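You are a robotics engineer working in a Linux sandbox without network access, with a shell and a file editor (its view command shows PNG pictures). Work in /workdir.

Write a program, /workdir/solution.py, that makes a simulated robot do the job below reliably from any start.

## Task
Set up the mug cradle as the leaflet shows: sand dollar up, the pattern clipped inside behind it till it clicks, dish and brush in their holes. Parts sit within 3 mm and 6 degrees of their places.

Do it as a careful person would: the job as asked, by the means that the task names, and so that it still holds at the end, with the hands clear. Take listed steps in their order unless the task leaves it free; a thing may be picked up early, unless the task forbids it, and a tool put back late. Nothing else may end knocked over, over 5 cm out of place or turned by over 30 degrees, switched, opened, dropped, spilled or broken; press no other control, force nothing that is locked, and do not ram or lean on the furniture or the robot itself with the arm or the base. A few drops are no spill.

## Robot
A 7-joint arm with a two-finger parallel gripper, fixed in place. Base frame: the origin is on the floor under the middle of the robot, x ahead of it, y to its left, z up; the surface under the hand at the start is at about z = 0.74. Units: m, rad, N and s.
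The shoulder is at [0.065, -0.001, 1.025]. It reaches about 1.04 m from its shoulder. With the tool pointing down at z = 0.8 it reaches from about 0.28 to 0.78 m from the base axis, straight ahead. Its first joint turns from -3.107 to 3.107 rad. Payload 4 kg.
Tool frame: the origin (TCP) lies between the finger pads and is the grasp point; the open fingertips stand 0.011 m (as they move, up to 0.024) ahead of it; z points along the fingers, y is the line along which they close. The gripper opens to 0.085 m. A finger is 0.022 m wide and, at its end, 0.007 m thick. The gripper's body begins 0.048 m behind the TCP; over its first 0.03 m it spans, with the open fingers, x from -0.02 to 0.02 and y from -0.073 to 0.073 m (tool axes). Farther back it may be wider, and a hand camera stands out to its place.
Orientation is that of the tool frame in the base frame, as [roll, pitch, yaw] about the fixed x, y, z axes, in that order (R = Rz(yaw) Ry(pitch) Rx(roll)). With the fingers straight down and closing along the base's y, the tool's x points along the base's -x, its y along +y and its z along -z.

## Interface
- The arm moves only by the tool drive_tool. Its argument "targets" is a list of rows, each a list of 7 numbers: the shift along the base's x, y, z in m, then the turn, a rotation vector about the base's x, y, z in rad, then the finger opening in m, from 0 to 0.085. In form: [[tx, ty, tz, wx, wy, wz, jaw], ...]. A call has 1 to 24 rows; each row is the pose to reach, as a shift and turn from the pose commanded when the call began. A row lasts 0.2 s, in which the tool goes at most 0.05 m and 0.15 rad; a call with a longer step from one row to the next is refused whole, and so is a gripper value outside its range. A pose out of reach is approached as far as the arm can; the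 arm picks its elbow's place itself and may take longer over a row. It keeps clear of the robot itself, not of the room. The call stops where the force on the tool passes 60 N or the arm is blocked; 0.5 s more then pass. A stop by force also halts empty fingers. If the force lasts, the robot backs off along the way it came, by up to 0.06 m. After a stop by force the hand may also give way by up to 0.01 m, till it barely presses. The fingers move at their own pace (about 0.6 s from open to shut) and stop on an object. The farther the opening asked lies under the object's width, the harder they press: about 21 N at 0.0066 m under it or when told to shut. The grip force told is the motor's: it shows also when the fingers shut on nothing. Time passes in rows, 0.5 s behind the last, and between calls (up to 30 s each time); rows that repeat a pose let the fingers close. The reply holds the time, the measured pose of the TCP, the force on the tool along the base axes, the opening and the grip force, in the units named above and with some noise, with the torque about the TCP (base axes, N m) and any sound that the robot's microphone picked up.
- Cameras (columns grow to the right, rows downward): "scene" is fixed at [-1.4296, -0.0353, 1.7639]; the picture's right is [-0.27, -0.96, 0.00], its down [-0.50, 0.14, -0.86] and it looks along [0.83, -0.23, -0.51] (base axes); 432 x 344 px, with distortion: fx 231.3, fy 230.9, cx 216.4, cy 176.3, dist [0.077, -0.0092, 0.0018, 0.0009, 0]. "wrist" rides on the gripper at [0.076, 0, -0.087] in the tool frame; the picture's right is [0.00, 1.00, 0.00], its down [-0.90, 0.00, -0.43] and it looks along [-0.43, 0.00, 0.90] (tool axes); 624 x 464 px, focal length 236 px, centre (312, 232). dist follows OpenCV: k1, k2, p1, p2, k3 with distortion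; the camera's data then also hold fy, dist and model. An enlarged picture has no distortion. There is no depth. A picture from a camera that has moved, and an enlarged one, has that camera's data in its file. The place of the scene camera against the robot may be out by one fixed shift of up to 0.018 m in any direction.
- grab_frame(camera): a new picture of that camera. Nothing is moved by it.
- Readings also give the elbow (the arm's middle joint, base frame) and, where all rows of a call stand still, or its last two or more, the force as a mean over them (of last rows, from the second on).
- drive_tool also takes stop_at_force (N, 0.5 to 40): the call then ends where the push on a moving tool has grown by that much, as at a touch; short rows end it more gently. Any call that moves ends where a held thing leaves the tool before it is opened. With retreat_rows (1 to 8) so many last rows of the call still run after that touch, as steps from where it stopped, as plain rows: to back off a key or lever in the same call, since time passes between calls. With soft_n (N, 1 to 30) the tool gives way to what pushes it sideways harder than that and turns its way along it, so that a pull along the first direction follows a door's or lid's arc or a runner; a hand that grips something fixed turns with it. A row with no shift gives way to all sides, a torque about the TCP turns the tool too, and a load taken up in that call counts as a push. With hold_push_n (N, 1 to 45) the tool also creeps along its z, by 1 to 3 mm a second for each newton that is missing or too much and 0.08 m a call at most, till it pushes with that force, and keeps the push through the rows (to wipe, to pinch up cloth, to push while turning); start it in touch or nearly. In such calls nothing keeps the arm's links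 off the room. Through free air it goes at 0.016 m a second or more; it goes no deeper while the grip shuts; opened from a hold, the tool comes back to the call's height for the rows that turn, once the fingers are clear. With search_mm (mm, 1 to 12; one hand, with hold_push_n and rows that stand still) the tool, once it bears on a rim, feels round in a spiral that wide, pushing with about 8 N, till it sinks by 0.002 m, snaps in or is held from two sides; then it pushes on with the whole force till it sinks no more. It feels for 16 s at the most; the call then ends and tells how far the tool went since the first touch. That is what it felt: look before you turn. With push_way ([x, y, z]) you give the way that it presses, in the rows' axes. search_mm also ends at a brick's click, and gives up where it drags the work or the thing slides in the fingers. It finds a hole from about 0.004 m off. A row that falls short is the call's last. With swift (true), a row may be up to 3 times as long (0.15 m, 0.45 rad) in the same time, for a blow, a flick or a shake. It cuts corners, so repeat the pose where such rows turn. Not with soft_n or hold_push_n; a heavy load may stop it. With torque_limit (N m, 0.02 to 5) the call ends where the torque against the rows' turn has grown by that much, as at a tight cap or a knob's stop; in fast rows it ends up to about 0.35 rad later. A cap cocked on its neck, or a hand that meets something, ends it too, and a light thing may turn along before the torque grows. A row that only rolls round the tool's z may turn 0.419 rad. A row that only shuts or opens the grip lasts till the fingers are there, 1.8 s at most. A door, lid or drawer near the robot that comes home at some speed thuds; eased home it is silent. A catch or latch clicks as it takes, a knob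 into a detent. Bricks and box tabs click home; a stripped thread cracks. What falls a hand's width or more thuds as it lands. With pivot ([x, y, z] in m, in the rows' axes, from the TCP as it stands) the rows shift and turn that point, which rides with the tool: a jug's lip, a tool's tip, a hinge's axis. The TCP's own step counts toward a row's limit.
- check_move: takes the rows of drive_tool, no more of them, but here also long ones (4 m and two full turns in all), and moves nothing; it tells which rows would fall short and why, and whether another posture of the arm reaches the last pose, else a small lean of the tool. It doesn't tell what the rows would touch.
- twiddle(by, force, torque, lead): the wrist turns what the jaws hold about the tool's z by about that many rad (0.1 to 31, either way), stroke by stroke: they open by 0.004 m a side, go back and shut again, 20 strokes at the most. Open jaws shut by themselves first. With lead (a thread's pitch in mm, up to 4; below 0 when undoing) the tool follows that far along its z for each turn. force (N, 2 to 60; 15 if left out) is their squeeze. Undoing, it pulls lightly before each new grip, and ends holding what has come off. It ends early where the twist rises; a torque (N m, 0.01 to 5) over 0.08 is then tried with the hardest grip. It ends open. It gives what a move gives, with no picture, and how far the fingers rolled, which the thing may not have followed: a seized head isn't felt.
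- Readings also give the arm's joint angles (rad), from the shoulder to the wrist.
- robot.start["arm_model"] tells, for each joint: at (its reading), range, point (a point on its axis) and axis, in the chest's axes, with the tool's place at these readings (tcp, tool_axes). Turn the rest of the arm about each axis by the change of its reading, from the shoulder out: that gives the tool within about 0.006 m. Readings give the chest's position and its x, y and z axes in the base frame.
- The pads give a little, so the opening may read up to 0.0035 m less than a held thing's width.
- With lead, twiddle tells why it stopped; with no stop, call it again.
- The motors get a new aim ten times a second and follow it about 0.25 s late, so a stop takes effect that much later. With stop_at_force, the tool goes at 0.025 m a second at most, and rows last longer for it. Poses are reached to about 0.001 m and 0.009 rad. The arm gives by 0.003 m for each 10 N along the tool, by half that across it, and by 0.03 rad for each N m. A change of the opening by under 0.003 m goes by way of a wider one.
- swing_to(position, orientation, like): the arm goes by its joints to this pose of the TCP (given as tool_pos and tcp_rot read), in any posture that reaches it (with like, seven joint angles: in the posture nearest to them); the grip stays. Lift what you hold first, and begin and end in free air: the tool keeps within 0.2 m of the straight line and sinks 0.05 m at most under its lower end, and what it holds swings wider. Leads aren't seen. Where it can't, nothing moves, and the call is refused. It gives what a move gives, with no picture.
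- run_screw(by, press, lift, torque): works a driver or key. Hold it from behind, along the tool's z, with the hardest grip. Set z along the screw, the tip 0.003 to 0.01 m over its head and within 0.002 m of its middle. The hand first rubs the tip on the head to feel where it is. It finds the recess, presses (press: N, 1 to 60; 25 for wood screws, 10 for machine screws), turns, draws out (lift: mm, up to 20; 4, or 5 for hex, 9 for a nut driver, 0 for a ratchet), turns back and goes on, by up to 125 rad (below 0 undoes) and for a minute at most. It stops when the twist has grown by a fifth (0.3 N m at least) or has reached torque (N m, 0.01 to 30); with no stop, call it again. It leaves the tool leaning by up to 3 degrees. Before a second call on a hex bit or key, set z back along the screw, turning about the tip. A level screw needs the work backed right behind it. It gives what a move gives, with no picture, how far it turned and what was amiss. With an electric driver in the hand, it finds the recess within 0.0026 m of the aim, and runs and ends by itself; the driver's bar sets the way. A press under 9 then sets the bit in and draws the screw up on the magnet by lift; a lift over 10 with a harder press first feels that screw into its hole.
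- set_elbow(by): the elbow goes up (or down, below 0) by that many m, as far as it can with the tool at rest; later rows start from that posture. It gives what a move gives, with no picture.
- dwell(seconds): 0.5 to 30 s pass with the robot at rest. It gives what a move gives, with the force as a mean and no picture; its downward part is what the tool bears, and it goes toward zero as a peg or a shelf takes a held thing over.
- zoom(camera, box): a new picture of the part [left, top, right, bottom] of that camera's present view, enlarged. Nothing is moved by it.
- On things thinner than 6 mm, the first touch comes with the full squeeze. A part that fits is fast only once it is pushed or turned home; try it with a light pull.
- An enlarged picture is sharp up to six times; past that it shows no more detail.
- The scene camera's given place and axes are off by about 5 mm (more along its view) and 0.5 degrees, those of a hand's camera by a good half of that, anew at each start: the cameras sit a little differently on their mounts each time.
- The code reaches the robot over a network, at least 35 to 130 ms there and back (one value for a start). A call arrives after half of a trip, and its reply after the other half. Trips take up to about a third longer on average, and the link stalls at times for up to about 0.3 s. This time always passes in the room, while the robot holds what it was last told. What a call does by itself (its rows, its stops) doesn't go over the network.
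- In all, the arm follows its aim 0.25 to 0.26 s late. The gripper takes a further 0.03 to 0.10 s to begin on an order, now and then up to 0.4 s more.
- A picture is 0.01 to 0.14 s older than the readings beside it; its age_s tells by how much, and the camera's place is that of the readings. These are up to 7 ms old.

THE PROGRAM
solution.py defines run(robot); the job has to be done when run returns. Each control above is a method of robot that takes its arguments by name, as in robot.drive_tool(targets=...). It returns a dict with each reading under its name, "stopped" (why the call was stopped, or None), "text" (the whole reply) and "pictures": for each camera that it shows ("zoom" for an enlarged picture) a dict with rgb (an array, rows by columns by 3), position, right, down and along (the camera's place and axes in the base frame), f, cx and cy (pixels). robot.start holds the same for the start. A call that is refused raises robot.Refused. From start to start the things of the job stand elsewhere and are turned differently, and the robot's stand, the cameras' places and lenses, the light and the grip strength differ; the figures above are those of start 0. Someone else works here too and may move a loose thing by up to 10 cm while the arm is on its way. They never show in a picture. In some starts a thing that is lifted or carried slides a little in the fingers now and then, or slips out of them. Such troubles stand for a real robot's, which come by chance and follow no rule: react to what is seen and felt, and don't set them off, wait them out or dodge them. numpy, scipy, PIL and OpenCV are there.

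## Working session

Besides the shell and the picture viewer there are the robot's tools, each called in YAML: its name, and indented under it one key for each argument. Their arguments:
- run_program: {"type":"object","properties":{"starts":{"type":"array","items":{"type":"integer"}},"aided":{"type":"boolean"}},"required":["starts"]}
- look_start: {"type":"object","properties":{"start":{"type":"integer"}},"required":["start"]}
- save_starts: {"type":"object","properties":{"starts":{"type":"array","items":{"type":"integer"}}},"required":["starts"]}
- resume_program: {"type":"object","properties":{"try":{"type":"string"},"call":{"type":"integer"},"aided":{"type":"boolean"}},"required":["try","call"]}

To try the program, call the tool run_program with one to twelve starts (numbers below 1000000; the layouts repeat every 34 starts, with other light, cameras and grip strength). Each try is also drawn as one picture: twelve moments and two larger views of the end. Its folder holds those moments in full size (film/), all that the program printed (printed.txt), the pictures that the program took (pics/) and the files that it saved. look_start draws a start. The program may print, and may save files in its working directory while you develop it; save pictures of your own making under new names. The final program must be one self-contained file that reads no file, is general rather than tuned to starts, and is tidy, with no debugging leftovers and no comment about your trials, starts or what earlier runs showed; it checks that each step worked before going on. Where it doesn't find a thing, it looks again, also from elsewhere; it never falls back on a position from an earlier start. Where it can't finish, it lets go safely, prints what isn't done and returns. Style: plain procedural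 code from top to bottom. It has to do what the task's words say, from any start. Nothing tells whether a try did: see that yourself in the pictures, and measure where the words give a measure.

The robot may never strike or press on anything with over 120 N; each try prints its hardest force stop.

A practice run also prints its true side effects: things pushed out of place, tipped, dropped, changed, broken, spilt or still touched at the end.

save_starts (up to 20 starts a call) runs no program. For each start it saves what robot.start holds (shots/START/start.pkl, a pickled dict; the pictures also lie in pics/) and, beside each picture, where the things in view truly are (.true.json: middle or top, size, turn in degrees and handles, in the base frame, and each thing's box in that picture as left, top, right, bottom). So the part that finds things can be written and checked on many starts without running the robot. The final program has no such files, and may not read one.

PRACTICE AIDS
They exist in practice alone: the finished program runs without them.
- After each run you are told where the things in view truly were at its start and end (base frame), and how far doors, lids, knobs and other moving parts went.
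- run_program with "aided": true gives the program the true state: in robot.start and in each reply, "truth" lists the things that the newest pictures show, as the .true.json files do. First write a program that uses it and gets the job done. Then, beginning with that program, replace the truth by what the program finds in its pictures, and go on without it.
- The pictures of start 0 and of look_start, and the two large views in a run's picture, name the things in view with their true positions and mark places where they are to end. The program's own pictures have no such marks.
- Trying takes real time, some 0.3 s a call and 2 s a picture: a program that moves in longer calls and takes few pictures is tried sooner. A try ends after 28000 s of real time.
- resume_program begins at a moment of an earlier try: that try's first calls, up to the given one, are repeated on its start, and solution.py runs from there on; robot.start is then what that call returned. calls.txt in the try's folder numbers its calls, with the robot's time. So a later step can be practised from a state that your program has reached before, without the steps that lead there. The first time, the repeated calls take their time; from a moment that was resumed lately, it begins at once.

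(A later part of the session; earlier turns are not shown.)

View /workdir/pics/a.png

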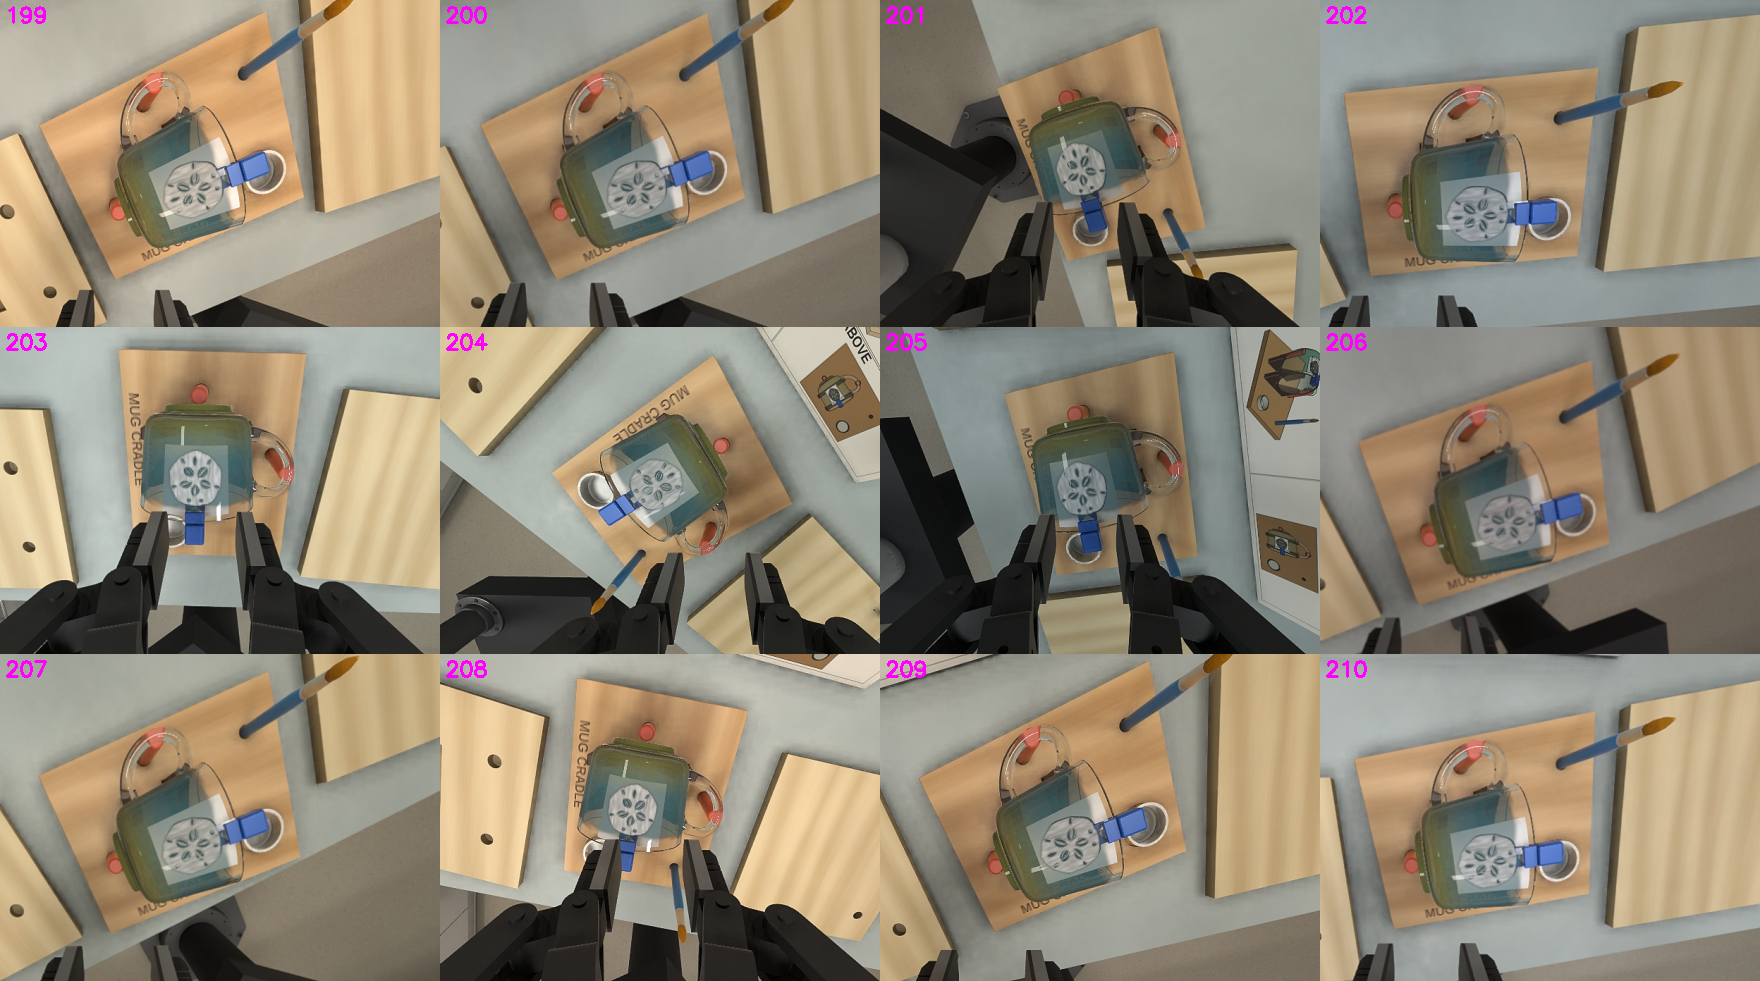

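run_program:
  starts: [211,212,213,214,215,216,228,230,231,232,251,258]

```text
start 211: the program ran to its end; ended at 621 s after 319 calls; force stops 0; side effects: none; picture: runs/059_start211/film.png
truly, at the start (base frame, m): cradle base middle [0.434, 0.195, 0.75], turned -92.0 degrees; notched saddle middle [0.504, 0.589, 0.779], turned -99.0 degrees; red peg middle [0.424, 0.465, 0.787], turned -99.0 degrees; notched saddle middle [0.495, 0.53, 0.779], turned -99.0 degrees; red peg middle [0.543, 0.447, 0.787], turned -99.0 degrees; frosted glass mug middle [0.543, -0.08, 0.805], turned -77.0 degrees; paint dish middle [0.434, -0.116, 0.77], turned -97.0 degrees; chubby blue brush middle [0.428, -0.206, 0.821], turned -97.0 degrees; pattern clip middle [0.603, -0.228, 0.798], turned 97.0 degrees; mug board middle [0.524, -0.127, 0.789], turned -97.0 degrees
truly, at the end (base frame, m): cradle base middle [0.434, 0.195, 0.75], turned -92.0 degrees; notched saddle middle [0.422, 0.195, 0.783], turned 88.0 degrees; red peg middle [0.426, 0.287, 0.791], turned -131.0 degrees; notched saddle middle [0.424, 0.247, 0.783], turned -92.0 degrees; red peg middle [0.512, 0.209, 0.791], turned -150.0 degrees; frosted glass mug middle [0.443, 0.232, 0.837], turned 178.0 degrees; paint dish middle [0.381, 0.109, 0.762], turned 174.0 degrees; chubby blue brush middle [0.491, 0.095, 0.825], turned -89.0 degrees; pattern clip middle [0.423, 0.214, 0.889], turned 178.0 degrees; cradle parts board middle [0.493, 0.521, 0.749], turned -98.0 degrees
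Trouble: the rear saddle slipped out of the fingers.
The cradle is set up.

start 212: the program ran to its end; ended at 546 s after 290 calls; force stops 0; side effects: none; picture: runs/059_start212/film.png
truly, at the start (base frame, m): cradle base middle [0.411, 0.453, 0.75], turned 132.0 degrees; notched saddle middle [0.113, 0.733, 0.779], turned -51.0 degrees; red peg middle [0.151, 0.59, 0.787], turned -51.0 degrees; notched saddle middle [0.151, 0.686, 0.779], turned -51.0 degrees; red peg middle [0.244, 0.666, 0.787], turned -51.0 degrees; frosted glass mug middle [0.6, 0.293, 0.805], turned -22.0 degrees; paint dish middle [0.567, 0.183, 0.77], turned -42.0 degrees; chubby blue brush middle [0.637, 0.126, 0.821], turned -42.0 degrees; pattern clip middle [0.755, 0.279, 0.816], turned -42.0 degrees
truly, at the end (base frame, m): cradle base middle [0.411, 0.453, 0.75], turned 132.0 degrees; notched saddle middle [0.42, 0.461, 0.783], turned -47.0 degrees; red peg middle [0.365, 0.388, 0.791], turned -118.0 degrees; notched saddle middle [0.455, 0.423, 0.783], turned 132.0 degrees; red peg middle [0.481, 0.394, 0.791], turned -99.0 degrees; frosted glass mug middle [0.428, 0.422, 0.837], turned 43.0 degrees; chubby blue brush middle [0.3, 0.485, 0.825], turned 50.0 degrees; pattern clip middle [0.43, 0.45, 0.889], turned 43.0 degrees; mug board middle [0.627, 0.25, 0.789], turned -42.0 degrees
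truly, parts that move: brown carton back bottom flap turns from 90 (shut) to 0 (open) degrees: 0 at the start, 0 to 0 on the way, 0 at the end
The cradle is set up.

start 213: the program ran to its end; ended at 542 s after 287 calls; force stops 0; side effects: none; picture: runs/059_start213/film.png
truly, at the start (base frame, m): cradle base middle [0.468, 0.07, 0.75], turned -90.0 degrees; notched saddle middle [0.44, 0.471, 0.779], turned -78.0 degrees; red peg middle [0.408, 0.327, 0.787], turned -78.0 degrees; notched saddle middle [0.452, 0.413, 0.779], turned -78.0 degrees; red peg middle [0.526, 0.351, 0.787], turned -78.0 degrees; frosted glass mug middle [0.527, -0.176, 0.805], turned 174.0 degrees; paint dish middle [0.391, -0.219, 0.77], turned -86.0 degrees; chubby blue brush middle [0.402, -0.308, 0.821], turned -86.0 degrees; pattern clip middle [0.593, -0.28, 0.816], turned -86.0 degrees; leaflet middle [0.777, 0.073, 0.873], turned -96.0 degrees; mug board middle [0.481, -0.213, 0.789], turned -86.0 degrees; cradle parts board middle [0.454, 0.403, 0.749], turned -78.0 degrees
truly, at the end (base frame, m): cradle base middle [0.468, 0.07, 0.75], turned -90.0 degrees; notched saddle middle [0.456, 0.07, 0.783], turned 90.0 degrees; red peg middle [0.456, 0.162, 0.791], turned -89.0 degrees; notched saddle middle [0.456, 0.122, 0.783], turned -90.0 degrees; red peg middle [0.546, 0.087, 0.791], turned -88.0 degrees; frosted glass mug middle [0.476, 0.107, 0.837], turned -180.0 degrees; paint dish middle [0.418, -0.018, 0.762], turned -177.0 degrees; chubby blue brush middle [0.528, -0.028, 0.825], turned -74.0 degrees; pattern clip middle [0.456, 0.088, 0.889], turned 180.0 degrees; cradle parts board middle [0.454, 0.403, 0.749], turned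 -78.0 degrees
Trouble: the brush slipped out of the fingers.
The cradle is set up.

start 214: the program ran to its end; ended at 516 s after 271 calls; force stops 0; side effects: none; picture: runs/059_start214/film.png
truly, at the start (base frame, m): cradle base middle [0.317, 0.416, 0.75], turned -45.0 degrees; notched saddle middle [0.014, 0.696, 0.779], turned -50.0 degrees; notched saddle middle [0.052, 0.65, 0.779], turned -50.0 degrees; frosted glass mug middle [0.511, 0.264, 0.805], turned -27.0 degrees; paint dish middle [0.468, 0.158, 0.77], turned -47.0 degrees; chubby blue brush middle [0.533, 0.096, 0.821], turned -47.0 degrees; pattern clip middle [0.676, 0.243, 0.798], turned -46.0 degrees; mug board middle [0.535, 0.22, 0.789], turned -47.0 degrees; leaflet middle [0.542, 0.612, 0.873], turned -46.0 degrees
truly, at the end (base frame, m): cradle base middle [0.317, 0.416, 0.75], turned -45.0 degrees; notched saddle middle [0.309, 0.407, 0.783], turned 135.0 degrees; red peg middle [0.36, 0.483, 0.791], turned -115.0 degrees; notched saddle middle [0.272, 0.444, 0.783], turned -45.0 degrees; red peg middle [0.243, 0.472, 0.791], turned -76.0 degrees; frosted glass mug middle [0.297, 0.448, 0.837], turned -135.0 degrees; paint dish middle [0.344, 0.318, 0.762], turned -152.0 degrees; chubby blue brush middle [0.429, 0.388, 0.825], turned -32.0 degrees; pattern clip middle [0.296, 0.42, 0.889], turned -135.0 degrees; cradle parts board middle [0.059, 0.642, 0.749], turned -50.0 degrees
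The cradle is set up.

start 215: the program ran to its end; ended at 555 s after 291 calls; force stops 0; side effects: none; picture: runs/059_start215/film.png
truly, at the start (base frame, m): cradle base middle [0.252, 0.431, 0.75], turned 70.0 degrees; notched saddle middle [-0.026, 0.714, 0.779], turned -36.0 degrees; red peg middle [0.048, 0.586, 0.787], turned -36.0 degrees; notched saddle middle [0.022, 0.679, 0.779], turned -36.0 degrees; red peg middle [0.118, 0.684, 0.787], turned -36.0 degrees; frosted glass mug middle [0.465, 0.278, 0.805], turned -26.0 degrees; paint dish middle [0.425, 0.171, 0.77], turned -46.0 degrees; chubby blue brush middle [0.491, 0.109, 0.821], turned -46.0 degrees; pattern clip middle [0.619, 0.254, 0.816], turned -46.0 degrees; cradle parts board middle [0.031, 0.673, 0.749], turned -36.0 degrees
truly, at the end (base frame, m): cradle base middle [0.252, 0.431, 0.75], turned 70.0 degrees; notched saddle middle [0.264, 0.427, 0.784], turned -110.0 degrees; red peg middle [0.174, 0.441, 0.791], turned -46.0 degrees; notched saddle middle [0.246, 0.378, 0.783], turned -110.0 degrees; red peg middle [0.232, 0.34, 0.791], turned -106.0 degrees; frosted glass mug middle [0.232, 0.399, 0.837], turned -20.0 degrees; paint dish middle [0.329, 0.495, 0.762], turned -96.0 degrees; chubby blue brush middle [0.231, 0.544, 0.825], turned 24.0 degrees; pattern clip middle [0.257, 0.41, 0.889], turned -20.0 degrees; mug board middle [0.49, 0.233, 0.789], turned -46.0 degrees
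The cradle is set up.

start 216: the program ran to its end; ended at 578 s after 292 calls; force stops 0; side effects: none; picture: runs/059_start216/film.png
truly, at the start (base frame, m): cradle base middle [0.332, 0.42, 0.75], turned -128.0 degrees; notched saddle middle [0.0, 0.652, 0.779], turned -33.0 degrees; red peg middle [0.081, 0.529, 0.787], turned -33.0 degrees; notched saddle middle [0.05, 0.62, 0.779], turned -33.0 degrees; red peg middle [0.146, 0.63, 0.787], turned -33.0 degrees; frosted glass mug middle [0.488, 0.233, 0.805], turned -27.0 degrees; paint dish middle [0.446, 0.127, 0.77], turned -47.0 degrees; chubby blue brush middle [0.511, 0.065, 0.821], turned -47.0 degrees; pattern clip middle [0.641, 0.206, 0.816], turned -47.0 degrees; mug board middle [0.512, 0.188, 0.789], turned -47.0 degrees
truly, at the end (base frame, m): cradle base middle [0.332, 0.42, 0.75], turned -128.0 degrees; notched saddle middle [0.323, 0.427, 0.783], turned -128.0 degrees; notched saddle middle [0.355, 0.468, 0.783], turned -128.0 degrees; red peg middle [0.404, 0.386, 0.791], turned -62.0 degrees; frosted glass mug middle [0.362, 0.445, 0.837], turned 142.0 degrees; paint dish middle [0.239, 0.381, 0.762], turned 45.0 degrees; chubby blue brush middle [0.32, 0.305, 0.825], turned 4.0 degrees; pattern clip middle [0.335, 0.442, 0.889], turned 142.0 degrees; leaflet middle [0.539, 0.617, 0.873], turned -49.0 degrees; cradle parts board middle [0.059, 0.615, 0.749], turned -33.0 degrees
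The cradle is set up.

start 228: the program ran to its end; ended at 620 s after 329 calls; force stops 0; side effects: none; picture: runs/059_start228/film.png
truly, at the start (base frame, m): cradle base middle [0.39, 0.422, 0.75], turned -127.0 degrees; notched saddle middle [0.131, 0.73, 0.779], turned -51.0 degrees; red peg middle [0.17, 0.587, 0.787], turned -51.0 degrees; notched saddle middle [0.169, 0.683, 0.779], turned -51.0 degrees; red peg middle [0.263, 0.663, 0.787], turned -51.0 degrees; frosted glass mug middle [0.602, 0.298, 0.805], turned -67.0 degrees; paint dish middle [0.547, 0.165, 0.77], turned -51.0 degrees; chubby blue brush middle [0.608, 0.098, 0.821], turned -51.0 degrees; pattern clip middle [0.748, 0.231, 0.816], turned -51.0 degrees; mug board middle [0.617, 0.222, 0.789], turned -51.0 degrees
truly, at the end (base frame, m): cradle base middle [0.39, 0.422, 0.75], turned -127.0 degrees; notched saddle middle [0.38, 0.429, 0.783], turned -127.0 degrees; red peg middle [0.463, 0.39, 0.791], turned -118.0 degrees; notched saddle middle [0.411, 0.471, 0.783], turned -127.0 degrees; red peg middle [0.435, 0.503, 0.791], turned -93.0 degrees; frosted glass mug middle [0.418, 0.446, 0.837], turned 143.0 degrees; paint dish middle [0.296, 0.382, 0.762], turned 38.0 degrees; chubby blue brush middle [0.379, 0.307, 0.825], turned -37.0 degrees; pattern clip middle [0.391, 0.443, 0.889], turned 143.0 degrees; leaflet middle [0.617, 0.638, 0.873], turned -49.0 degrees; cradle parts board middle [0.175, 0.675, 0.749], turned -51.0 degrees
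The cradle is set up.

start 230: the program ran to its end; ended at 583 s after 298 calls; force stops 0; side effects: none; picture: runs/059_start230/film.png
truly, at the start (base frame, m): cradle base middle [0.281, 0.471, 0.75], turned 127.0 degrees; notched saddle middle [0.023, 0.751, 0.779], turned -42.0 degrees; red peg middle [0.083, 0.616, 0.787], turned -42.0 degrees; notched saddle middle [0.068, 0.71, 0.779], turned -42.0 degrees; red peg middle [0.164, 0.705, 0.787], turned -42.0 degrees; frosted glass mug middle [0.504, 0.329, 0.805], turned -33.0 degrees; paint dish middle [0.451, 0.228, 0.77], turned -53.0 degrees; chubby blue brush middle [0.509, 0.159, 0.821], turned -53.0 degrees; pattern clip middle [0.654, 0.286, 0.816], turned -53.0 degrees; mug board middle [0.523, 0.282, 0.789], turned -53.0 degrees
truly, at the end (base frame, m): cradle base middle [0.282, 0.471, 0.75], turned 127.0 degrees; notched saddle middle [0.291, 0.478, 0.783], turned 127.0 degrees; red peg middle [0.231, 0.411, 0.791], turned -94.0 degrees; notched saddle middle [0.322, 0.437, 0.783], turned 127.0 degrees; red peg middle [0.347, 0.405, 0.791], turned -94.0 degrees; frosted glass mug middle [0.296, 0.437, 0.837], turned 37.0 degrees; paint dish middle [0.268, 0.57, 0.762], turned -46.0 degrees; chubby blue brush middle [0.174, 0.512, 0.825], turned 54.0 degrees; pattern clip middle [0.301, 0.464, 0.889], turned 37.0 degrees; mug board middle [0.523, 0.282, 0.789], turned -53.0 degrees
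The cradle is set up.

start 231: the program ran to its end; ended at 699 s after 362 calls; force stops 0; side effects: none; picture: runs/059_start231/film.png
truly, at the start (base frame, m): cradle base middle [0.414, 0.417, 0.75], turned 55.0 degrees; notched saddle middle [0.121, 0.682, 0.779], turned -62.0 degrees; red peg middle [0.132, 0.535, 0.787], turned -62.0 degrees; notched saddle middle [0.15, 0.629, 0.779], turned -62.0 degrees; red peg middle [0.238, 0.591, 0.787], turned -62.0 degrees; frosted glass mug middle [0.575, 0.246, 0.805], turned -30.0 degrees; paint dish middle [0.528, 0.142, 0.77], turned -50.0 degrees; chubby blue brush middle [0.59, 0.077, 0.821], turned -50.0 degrees; pattern clip middle [0.727, 0.212, 0.816], turned -50.0 degrees; mug board middle [0.597, 0.2, 0.789], turned -50.0 degrees
truly, at the end (base frame, m): cradle base middle [0.414, 0.417, 0.75], turned 55.0 degrees; notched saddle middle [0.424, 0.41, 0.783], turned -125.0 degrees; red peg middle [0.372, 0.335, 0.791], turned -108.0 degrees; notched saddle middle [0.394, 0.368, 0.783], turned -125.0 degrees; red peg middle [0.341, 0.448, 0.791], turned -92.0 degrees; frosted glass mug middle [0.386, 0.393, 0.837], turned -35.0 degrees; paint dish middle [0.506, 0.46, 0.762], turned -100.0 degrees; chubby blue brush middle [0.422, 0.532, 0.825], turned 30.0 degrees; pattern clip middle [0.414, 0.397, 0.889], turned -35.0 degrees; mug board middle [0.596, 0.2, 0.789], turned -50.0 degrees
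The cradle is set up.

start 232: the program ran to its end; ended at 627 s after 331 calls; force stops 0; side effects: none; picture: runs/059_start232/film.png
truly, at the start (base frame, m): cradle base middle [0.447, 0.361, 0.75], turned 48.0 degrees; notched saddle middle [0.111, 0.66, 0.779], turned -36.0 degrees; red peg middle [0.186, 0.533, 0.787], turned -36.0 degrees; notched saddle middle [0.16, 0.625, 0.779], turned -36.0 degrees; frosted glass mug middle [0.624, 0.233, 0.805], turned -137.0 degrees; paint dish middle [0.564, 0.099, 0.77], turned -43.0 degrees; chubby blue brush middle [0.634, 0.042, 0.821], turned -43.0 degrees; pattern clip middle [0.753, 0.193, 0.816], turned -43.0 degrees; cradle parts board middle [0.168, 0.619, 0.749], turned -36.0 degrees
truly, at the end (base frame, m): cradle base middle [0.447, 0.361, 0.75], turned 48.0 degrees; notched saddle middle [0.456, 0.353, 0.783], turned -132.0 degrees; red peg middle [0.395, 0.284, 0.791], turned -68.0 degrees; notched saddle middle [0.421, 0.314, 0.783], turned -132.0 degrees; red peg middle [0.378, 0.399, 0.791], turned -88.0 degrees; frosted glass mug middle [0.416, 0.339, 0.837], turned -42.0 degrees; paint dish middle [0.543, 0.393, 0.762], turned -95.0 degrees; chubby blue brush middle [0.467, 0.474, 0.825], turned 5.0 degrees; pattern clip middle [0.444, 0.34, 0.889], turned -42.0 degrees; mug board middle [0.625, 0.165, 0.789], turned -43.0 degrees
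The cradle is set up.

start 251: the program ran to its end; ended at 608 s after 320 calls; force stops 0; side effects: none; picture: runs/059_start251/film.png
truly, at the start (base frame, m): cradle base middle [0.26, 0.391, 0.75], turned 132.0 degrees; notched saddle middle [0.03, 0.711, 0.779], turned -49.0 degrees; red peg middle [0.073, 0.57, 0.787], turned -49.0 degrees; notched saddle middle [0.07, 0.666, 0.779], turned -49.0 degrees; red peg middle [0.164, 0.648, 0.787], turned -49.0 degrees; frosted glass mug middle [0.503, 0.253, 0.805], turned -23.0 degrees; paint dish middle [0.469, 0.144, 0.77], turned -43.0 degrees; chubby blue brush middle [0.539, 0.086, 0.821], turned -43.0 degrees; pattern clip middle [0.658, 0.238, 0.816], turned -43.0 degrees; cradle parts board middle [0.076, 0.658, 0.749], turned -49.0 degrees
truly, at the end (base frame, m): cradle base middle [0.259, 0.391, 0.75], turned 132.0 degrees; notched saddle middle [0.268, 0.399, 0.783], turned 132.0 degrees; red peg middle [0.214, 0.326, 0.791], turned -98.0 degrees; notched saddle middle [0.303, 0.36, 0.783], turned -48.0 degrees; red peg middle [0.33, 0.331, 0.791], turned -58.0 degrees; frosted glass mug middle [0.277, 0.359, 0.837], turned 42.0 degrees; paint dish middle [0.238, 0.49, 0.762], turned -49.0 degrees; chubby blue brush middle [0.149, 0.423, 0.825], turned 87.0 degrees; pattern clip middle [0.28, 0.386, 0.889], turned 42.0 degrees; mug board middle [0.53, 0.209, 0.789], turned -43.0 degrees
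The cradle is set up.

start 258: the program ran to its end; ended at 564 s after 300 calls; force stops 0; side effects: none; picture: runs/059_start258/film.png
truly, at the start (base frame, m): cradle base middle [0.419, 0.465, 0.75], turned 44.0 degrees; notched saddle middle [0.101, 0.767, 0.779], turned -55.0 degrees; red peg middle [0.129, 0.622, 0.787], turned -55.0 degrees; notched saddle middle [0.135, 0.718, 0.779], turned -55.0 degrees; red peg middle [0.227, 0.691, 0.787], turned -55.0 degrees; frosted glass mug middle [0.56, 0.304, 0.805], turned -25.0 degrees; paint dish middle [0.522, 0.197, 0.77], turned -45.0 degrees; chubby blue brush middle [0.589, 0.136, 0.821], turned -45.0 degrees; pattern clip middle [0.714, 0.283, 0.816], turned -45.0 degrees; cradle parts board middle [0.141, 0.71, 0.749], turned -55.0 degrees
truly, at the end (base frame, m): cradle base middle [0.419, 0.465, 0.75], turned 44.0 degrees; notched saddle middle [0.428, 0.456, 0.783], turned -136.0 degrees; red peg middle [0.353, 0.509, 0.791], turned -111.0 degrees; notched saddle middle [0.39, 0.42, 0.783], turned -136.0 degrees; red peg middle [0.361, 0.392, 0.791], turned -111.0 degrees; frosted glass mug middle [0.388, 0.446, 0.837], turned -46.0 degrees; paint dish middle [0.518, 0.489, 0.762], turned -101.0 degrees; chubby blue brush middle [0.448, 0.575, 0.825], turned -22.0 degrees; pattern clip middle [0.416, 0.444, 0.889], turned -46.0 degrees; mug board middle [0.585, 0.26, 0.789], turned -45.0 degrees
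The cradle is set up.
```

```bash
cd /workdir; md5sum solution.py final_v2.py runs/059_start258/solution.py; cat > t3.py <<'EOF'
import numpy as np
D={211:(434,195,-92,[(422,195),(424,247),(426,287),(512,209),(443,232),(381,109),(491,95),(423,214)]),
212:(411,453,132,[(420,461),(455,423),(365,388),(481,394),(428,422),(300,485),(430,450)]),
213:(468,70,-90,[(456,70),(456,122),(456,162),(546,87),(476,107),(418,-18),(528,-28),(456,88)]),
214:(317,416,-45,[(309,407),(272,444),(360,483),(243,472),(297,448),(344,318),(429,388),(296,420)]),
215:(252,431,70,[(264,427),(246,378),(174,441),(232,340),(232,399),(329,495),(231,544),(257,410)]),
216:(332,420,-128,[(323,427),(355,468),(404,386),(362,445),(239,381),(320,305),(335,442)]),
228:(390,422,-127,[(380,429),(411,471),(463,390),(435,503),(418,446),(296,382),(379,307),(391,443)]),
230:(282,471,127,[(291,478),(322,437),(231,411),(347,405),(296,437),(268,570),(174,512),(301,464)]),
231:(414,417,55,[(424,410),(394,368),(372,335),(341,448),(386,393),(506,460),(422,532),(414,397)]),
232:(447,361,48,[(456,353),(421,314),(395,284),(378,399),(416,339),(543,393),(467,474),(444,340)]),
251:(259,391,132,[(268,399),(303,360),(214,326),(330,331),(277,359),(238,490),(149,423),(280,386)]),
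258:(419,465,44,[(428,456),(390,420),(353,509),(361,392),(388,446),(518,489),(448,575),(416,444)])}
N={'rs':(-52,-12),'fs':(0,-12),'fp':(-92,-12),'hp':(-17.6,77.5),'mug':(-35.9,8.5),'dish':(87.8,-49.9),'brush':(97.8,60),'clip':(-16.6,-12)}
for s,(x,y,a,P) in D.items():
    a=np.radians(a); R=np.array([[np.cos(a),np.sin(a)],[-np.sin(a),np.cos(a)]])
    o=[min((np.linalg.norm(R@(np.array(p)-(x,y))-v),k) for k,v in N.items()) for p in P]
    print(s,' '.join(f'{k} {d:.1f}' for d,k in sorted(o,key=lambda t:t[1])))
EOF
python3 t3.py; python3 - <<'EOF'
import glob,cv2,numpy as np
ims=[]
for R in sorted(glob.glob('/workdir/runs/059*')):
    P=sorted(glob.glob(R+'/pics/*.png')); im=cv2.resize(cv2.imread(P[-2]),(440,327),interpolation=cv2.INTER_AREA)
    cv2.putText(im,R[-3:],(5,22),0,0.7,(255,0,255),2); ims.append(im)
cv2.imwrite('/workdir/pics/a.png',np.vstack([np.hstack(ims[i:i+4]) for i in (0,4,8)]))
EOF
```

```text
4ee872ef01de790412f8ae87c8d0858a  solution.py
4ee872ef01de790412f8ae87c8d0858a  final_v2.py
4ee872ef01de790412f8ae87c8d0858a  runs/059_start258/solution.py
211 brush 0.5 clip 2.0 dish 0.1 fp 0.9 fs 0.4 hp 0.9 mug 1.6 rs 0.4
212 brush 1.1 clip 1.7 fp 1.4 fs 0.1 hp 0.2 mug 1.5 rs 0.7
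213 brush 0.2 clip 1.4 dish 0.2 fp 0.0 fs 0.0 hp 0.8 mug 1.2 rs 0.0
214 brush 1.3 clip 1.1 dish 0.7 fp 0.7 fs 0.7 hp 0.7 mug 0.9 rs 0.4
215 brush 2.0 clip 1.4 dish 1.4 fp 0.5 fs 0.7 hp 0.8 mug 1.2 rs 0.5
216 brush 1.4 clip 2.7 dish 0.7 fs 0.6 hp 0.2 mug 2.3 rs 0.6
228 brush 0.8 clip 0.8 dish 1.3 fp 0.8 fs 0.5 hp 0.8 mug 0.6 rs 0.8
230 brush 1.6 clip 1.1 dish 1.5 fp 0.3 fs 0.6 hp 0.8 mug 0.8 rs 0.9
231 brush 1.2 clip 0.6 dish 0.8 fp 1.0 fs 0.2 hp 1.1 mug 0.7 rs 0.5
232 brush 0.9 clip 1.0 dish 0.2 fp 0.9 fs 0.1 hp 0.9 mug 1.2 rs 0.3
251 brush 0.5 clip 1.2 dish 0.8 fp 0.6 fs 0.1 hp 0.8 mug 0.5 rs 0.5
258 brush 1.1 clip 1.0 dish 1.6 fp 0.5 fs 0.8 hp 0.7 mug 0.7 rs 0.3
```

View /workdir/pics/a.png

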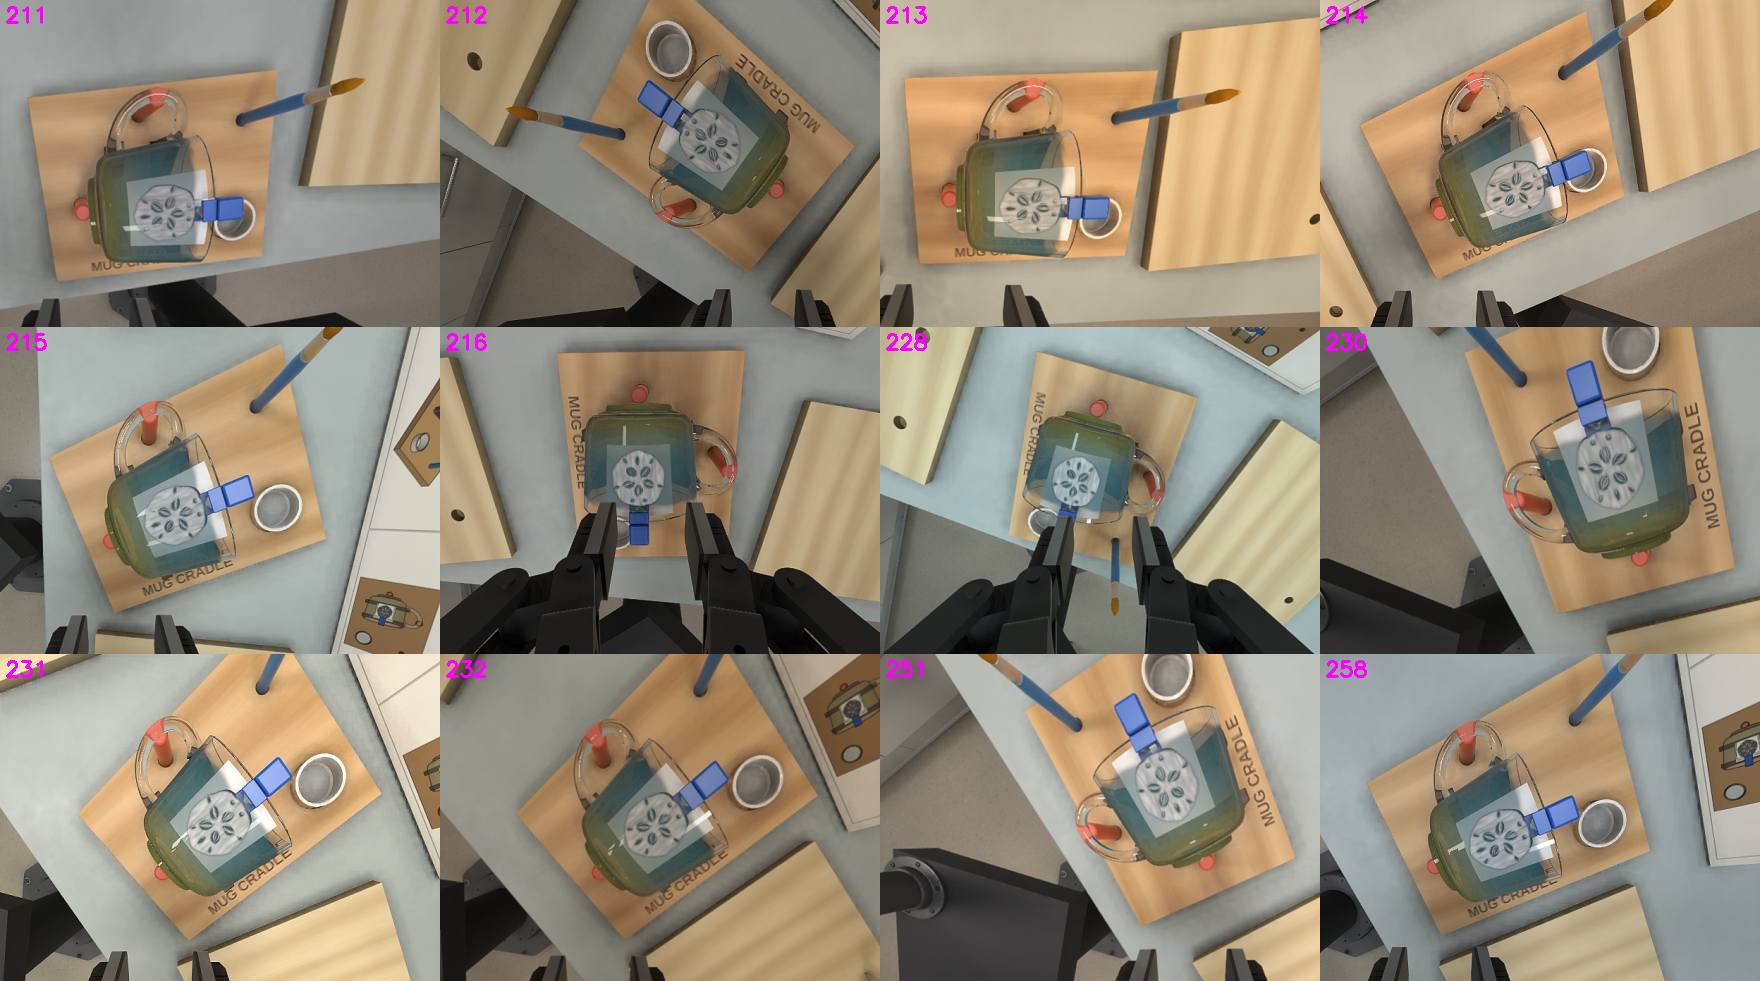

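```bash
cd /workdir && md5sum solution.py final_v2.py && python3 -m py_compile solution.py && wc -l solution.py && grep -nE "open\(|truth|pickle|imwrite|\.save\(" solution.py | head
```

```text
4ee872ef01de790412f8ae87c8d0858a  solution.py
4ee872ef01de790412f8ae87c8d0858a  final_v2.py
1995 solution.py
```

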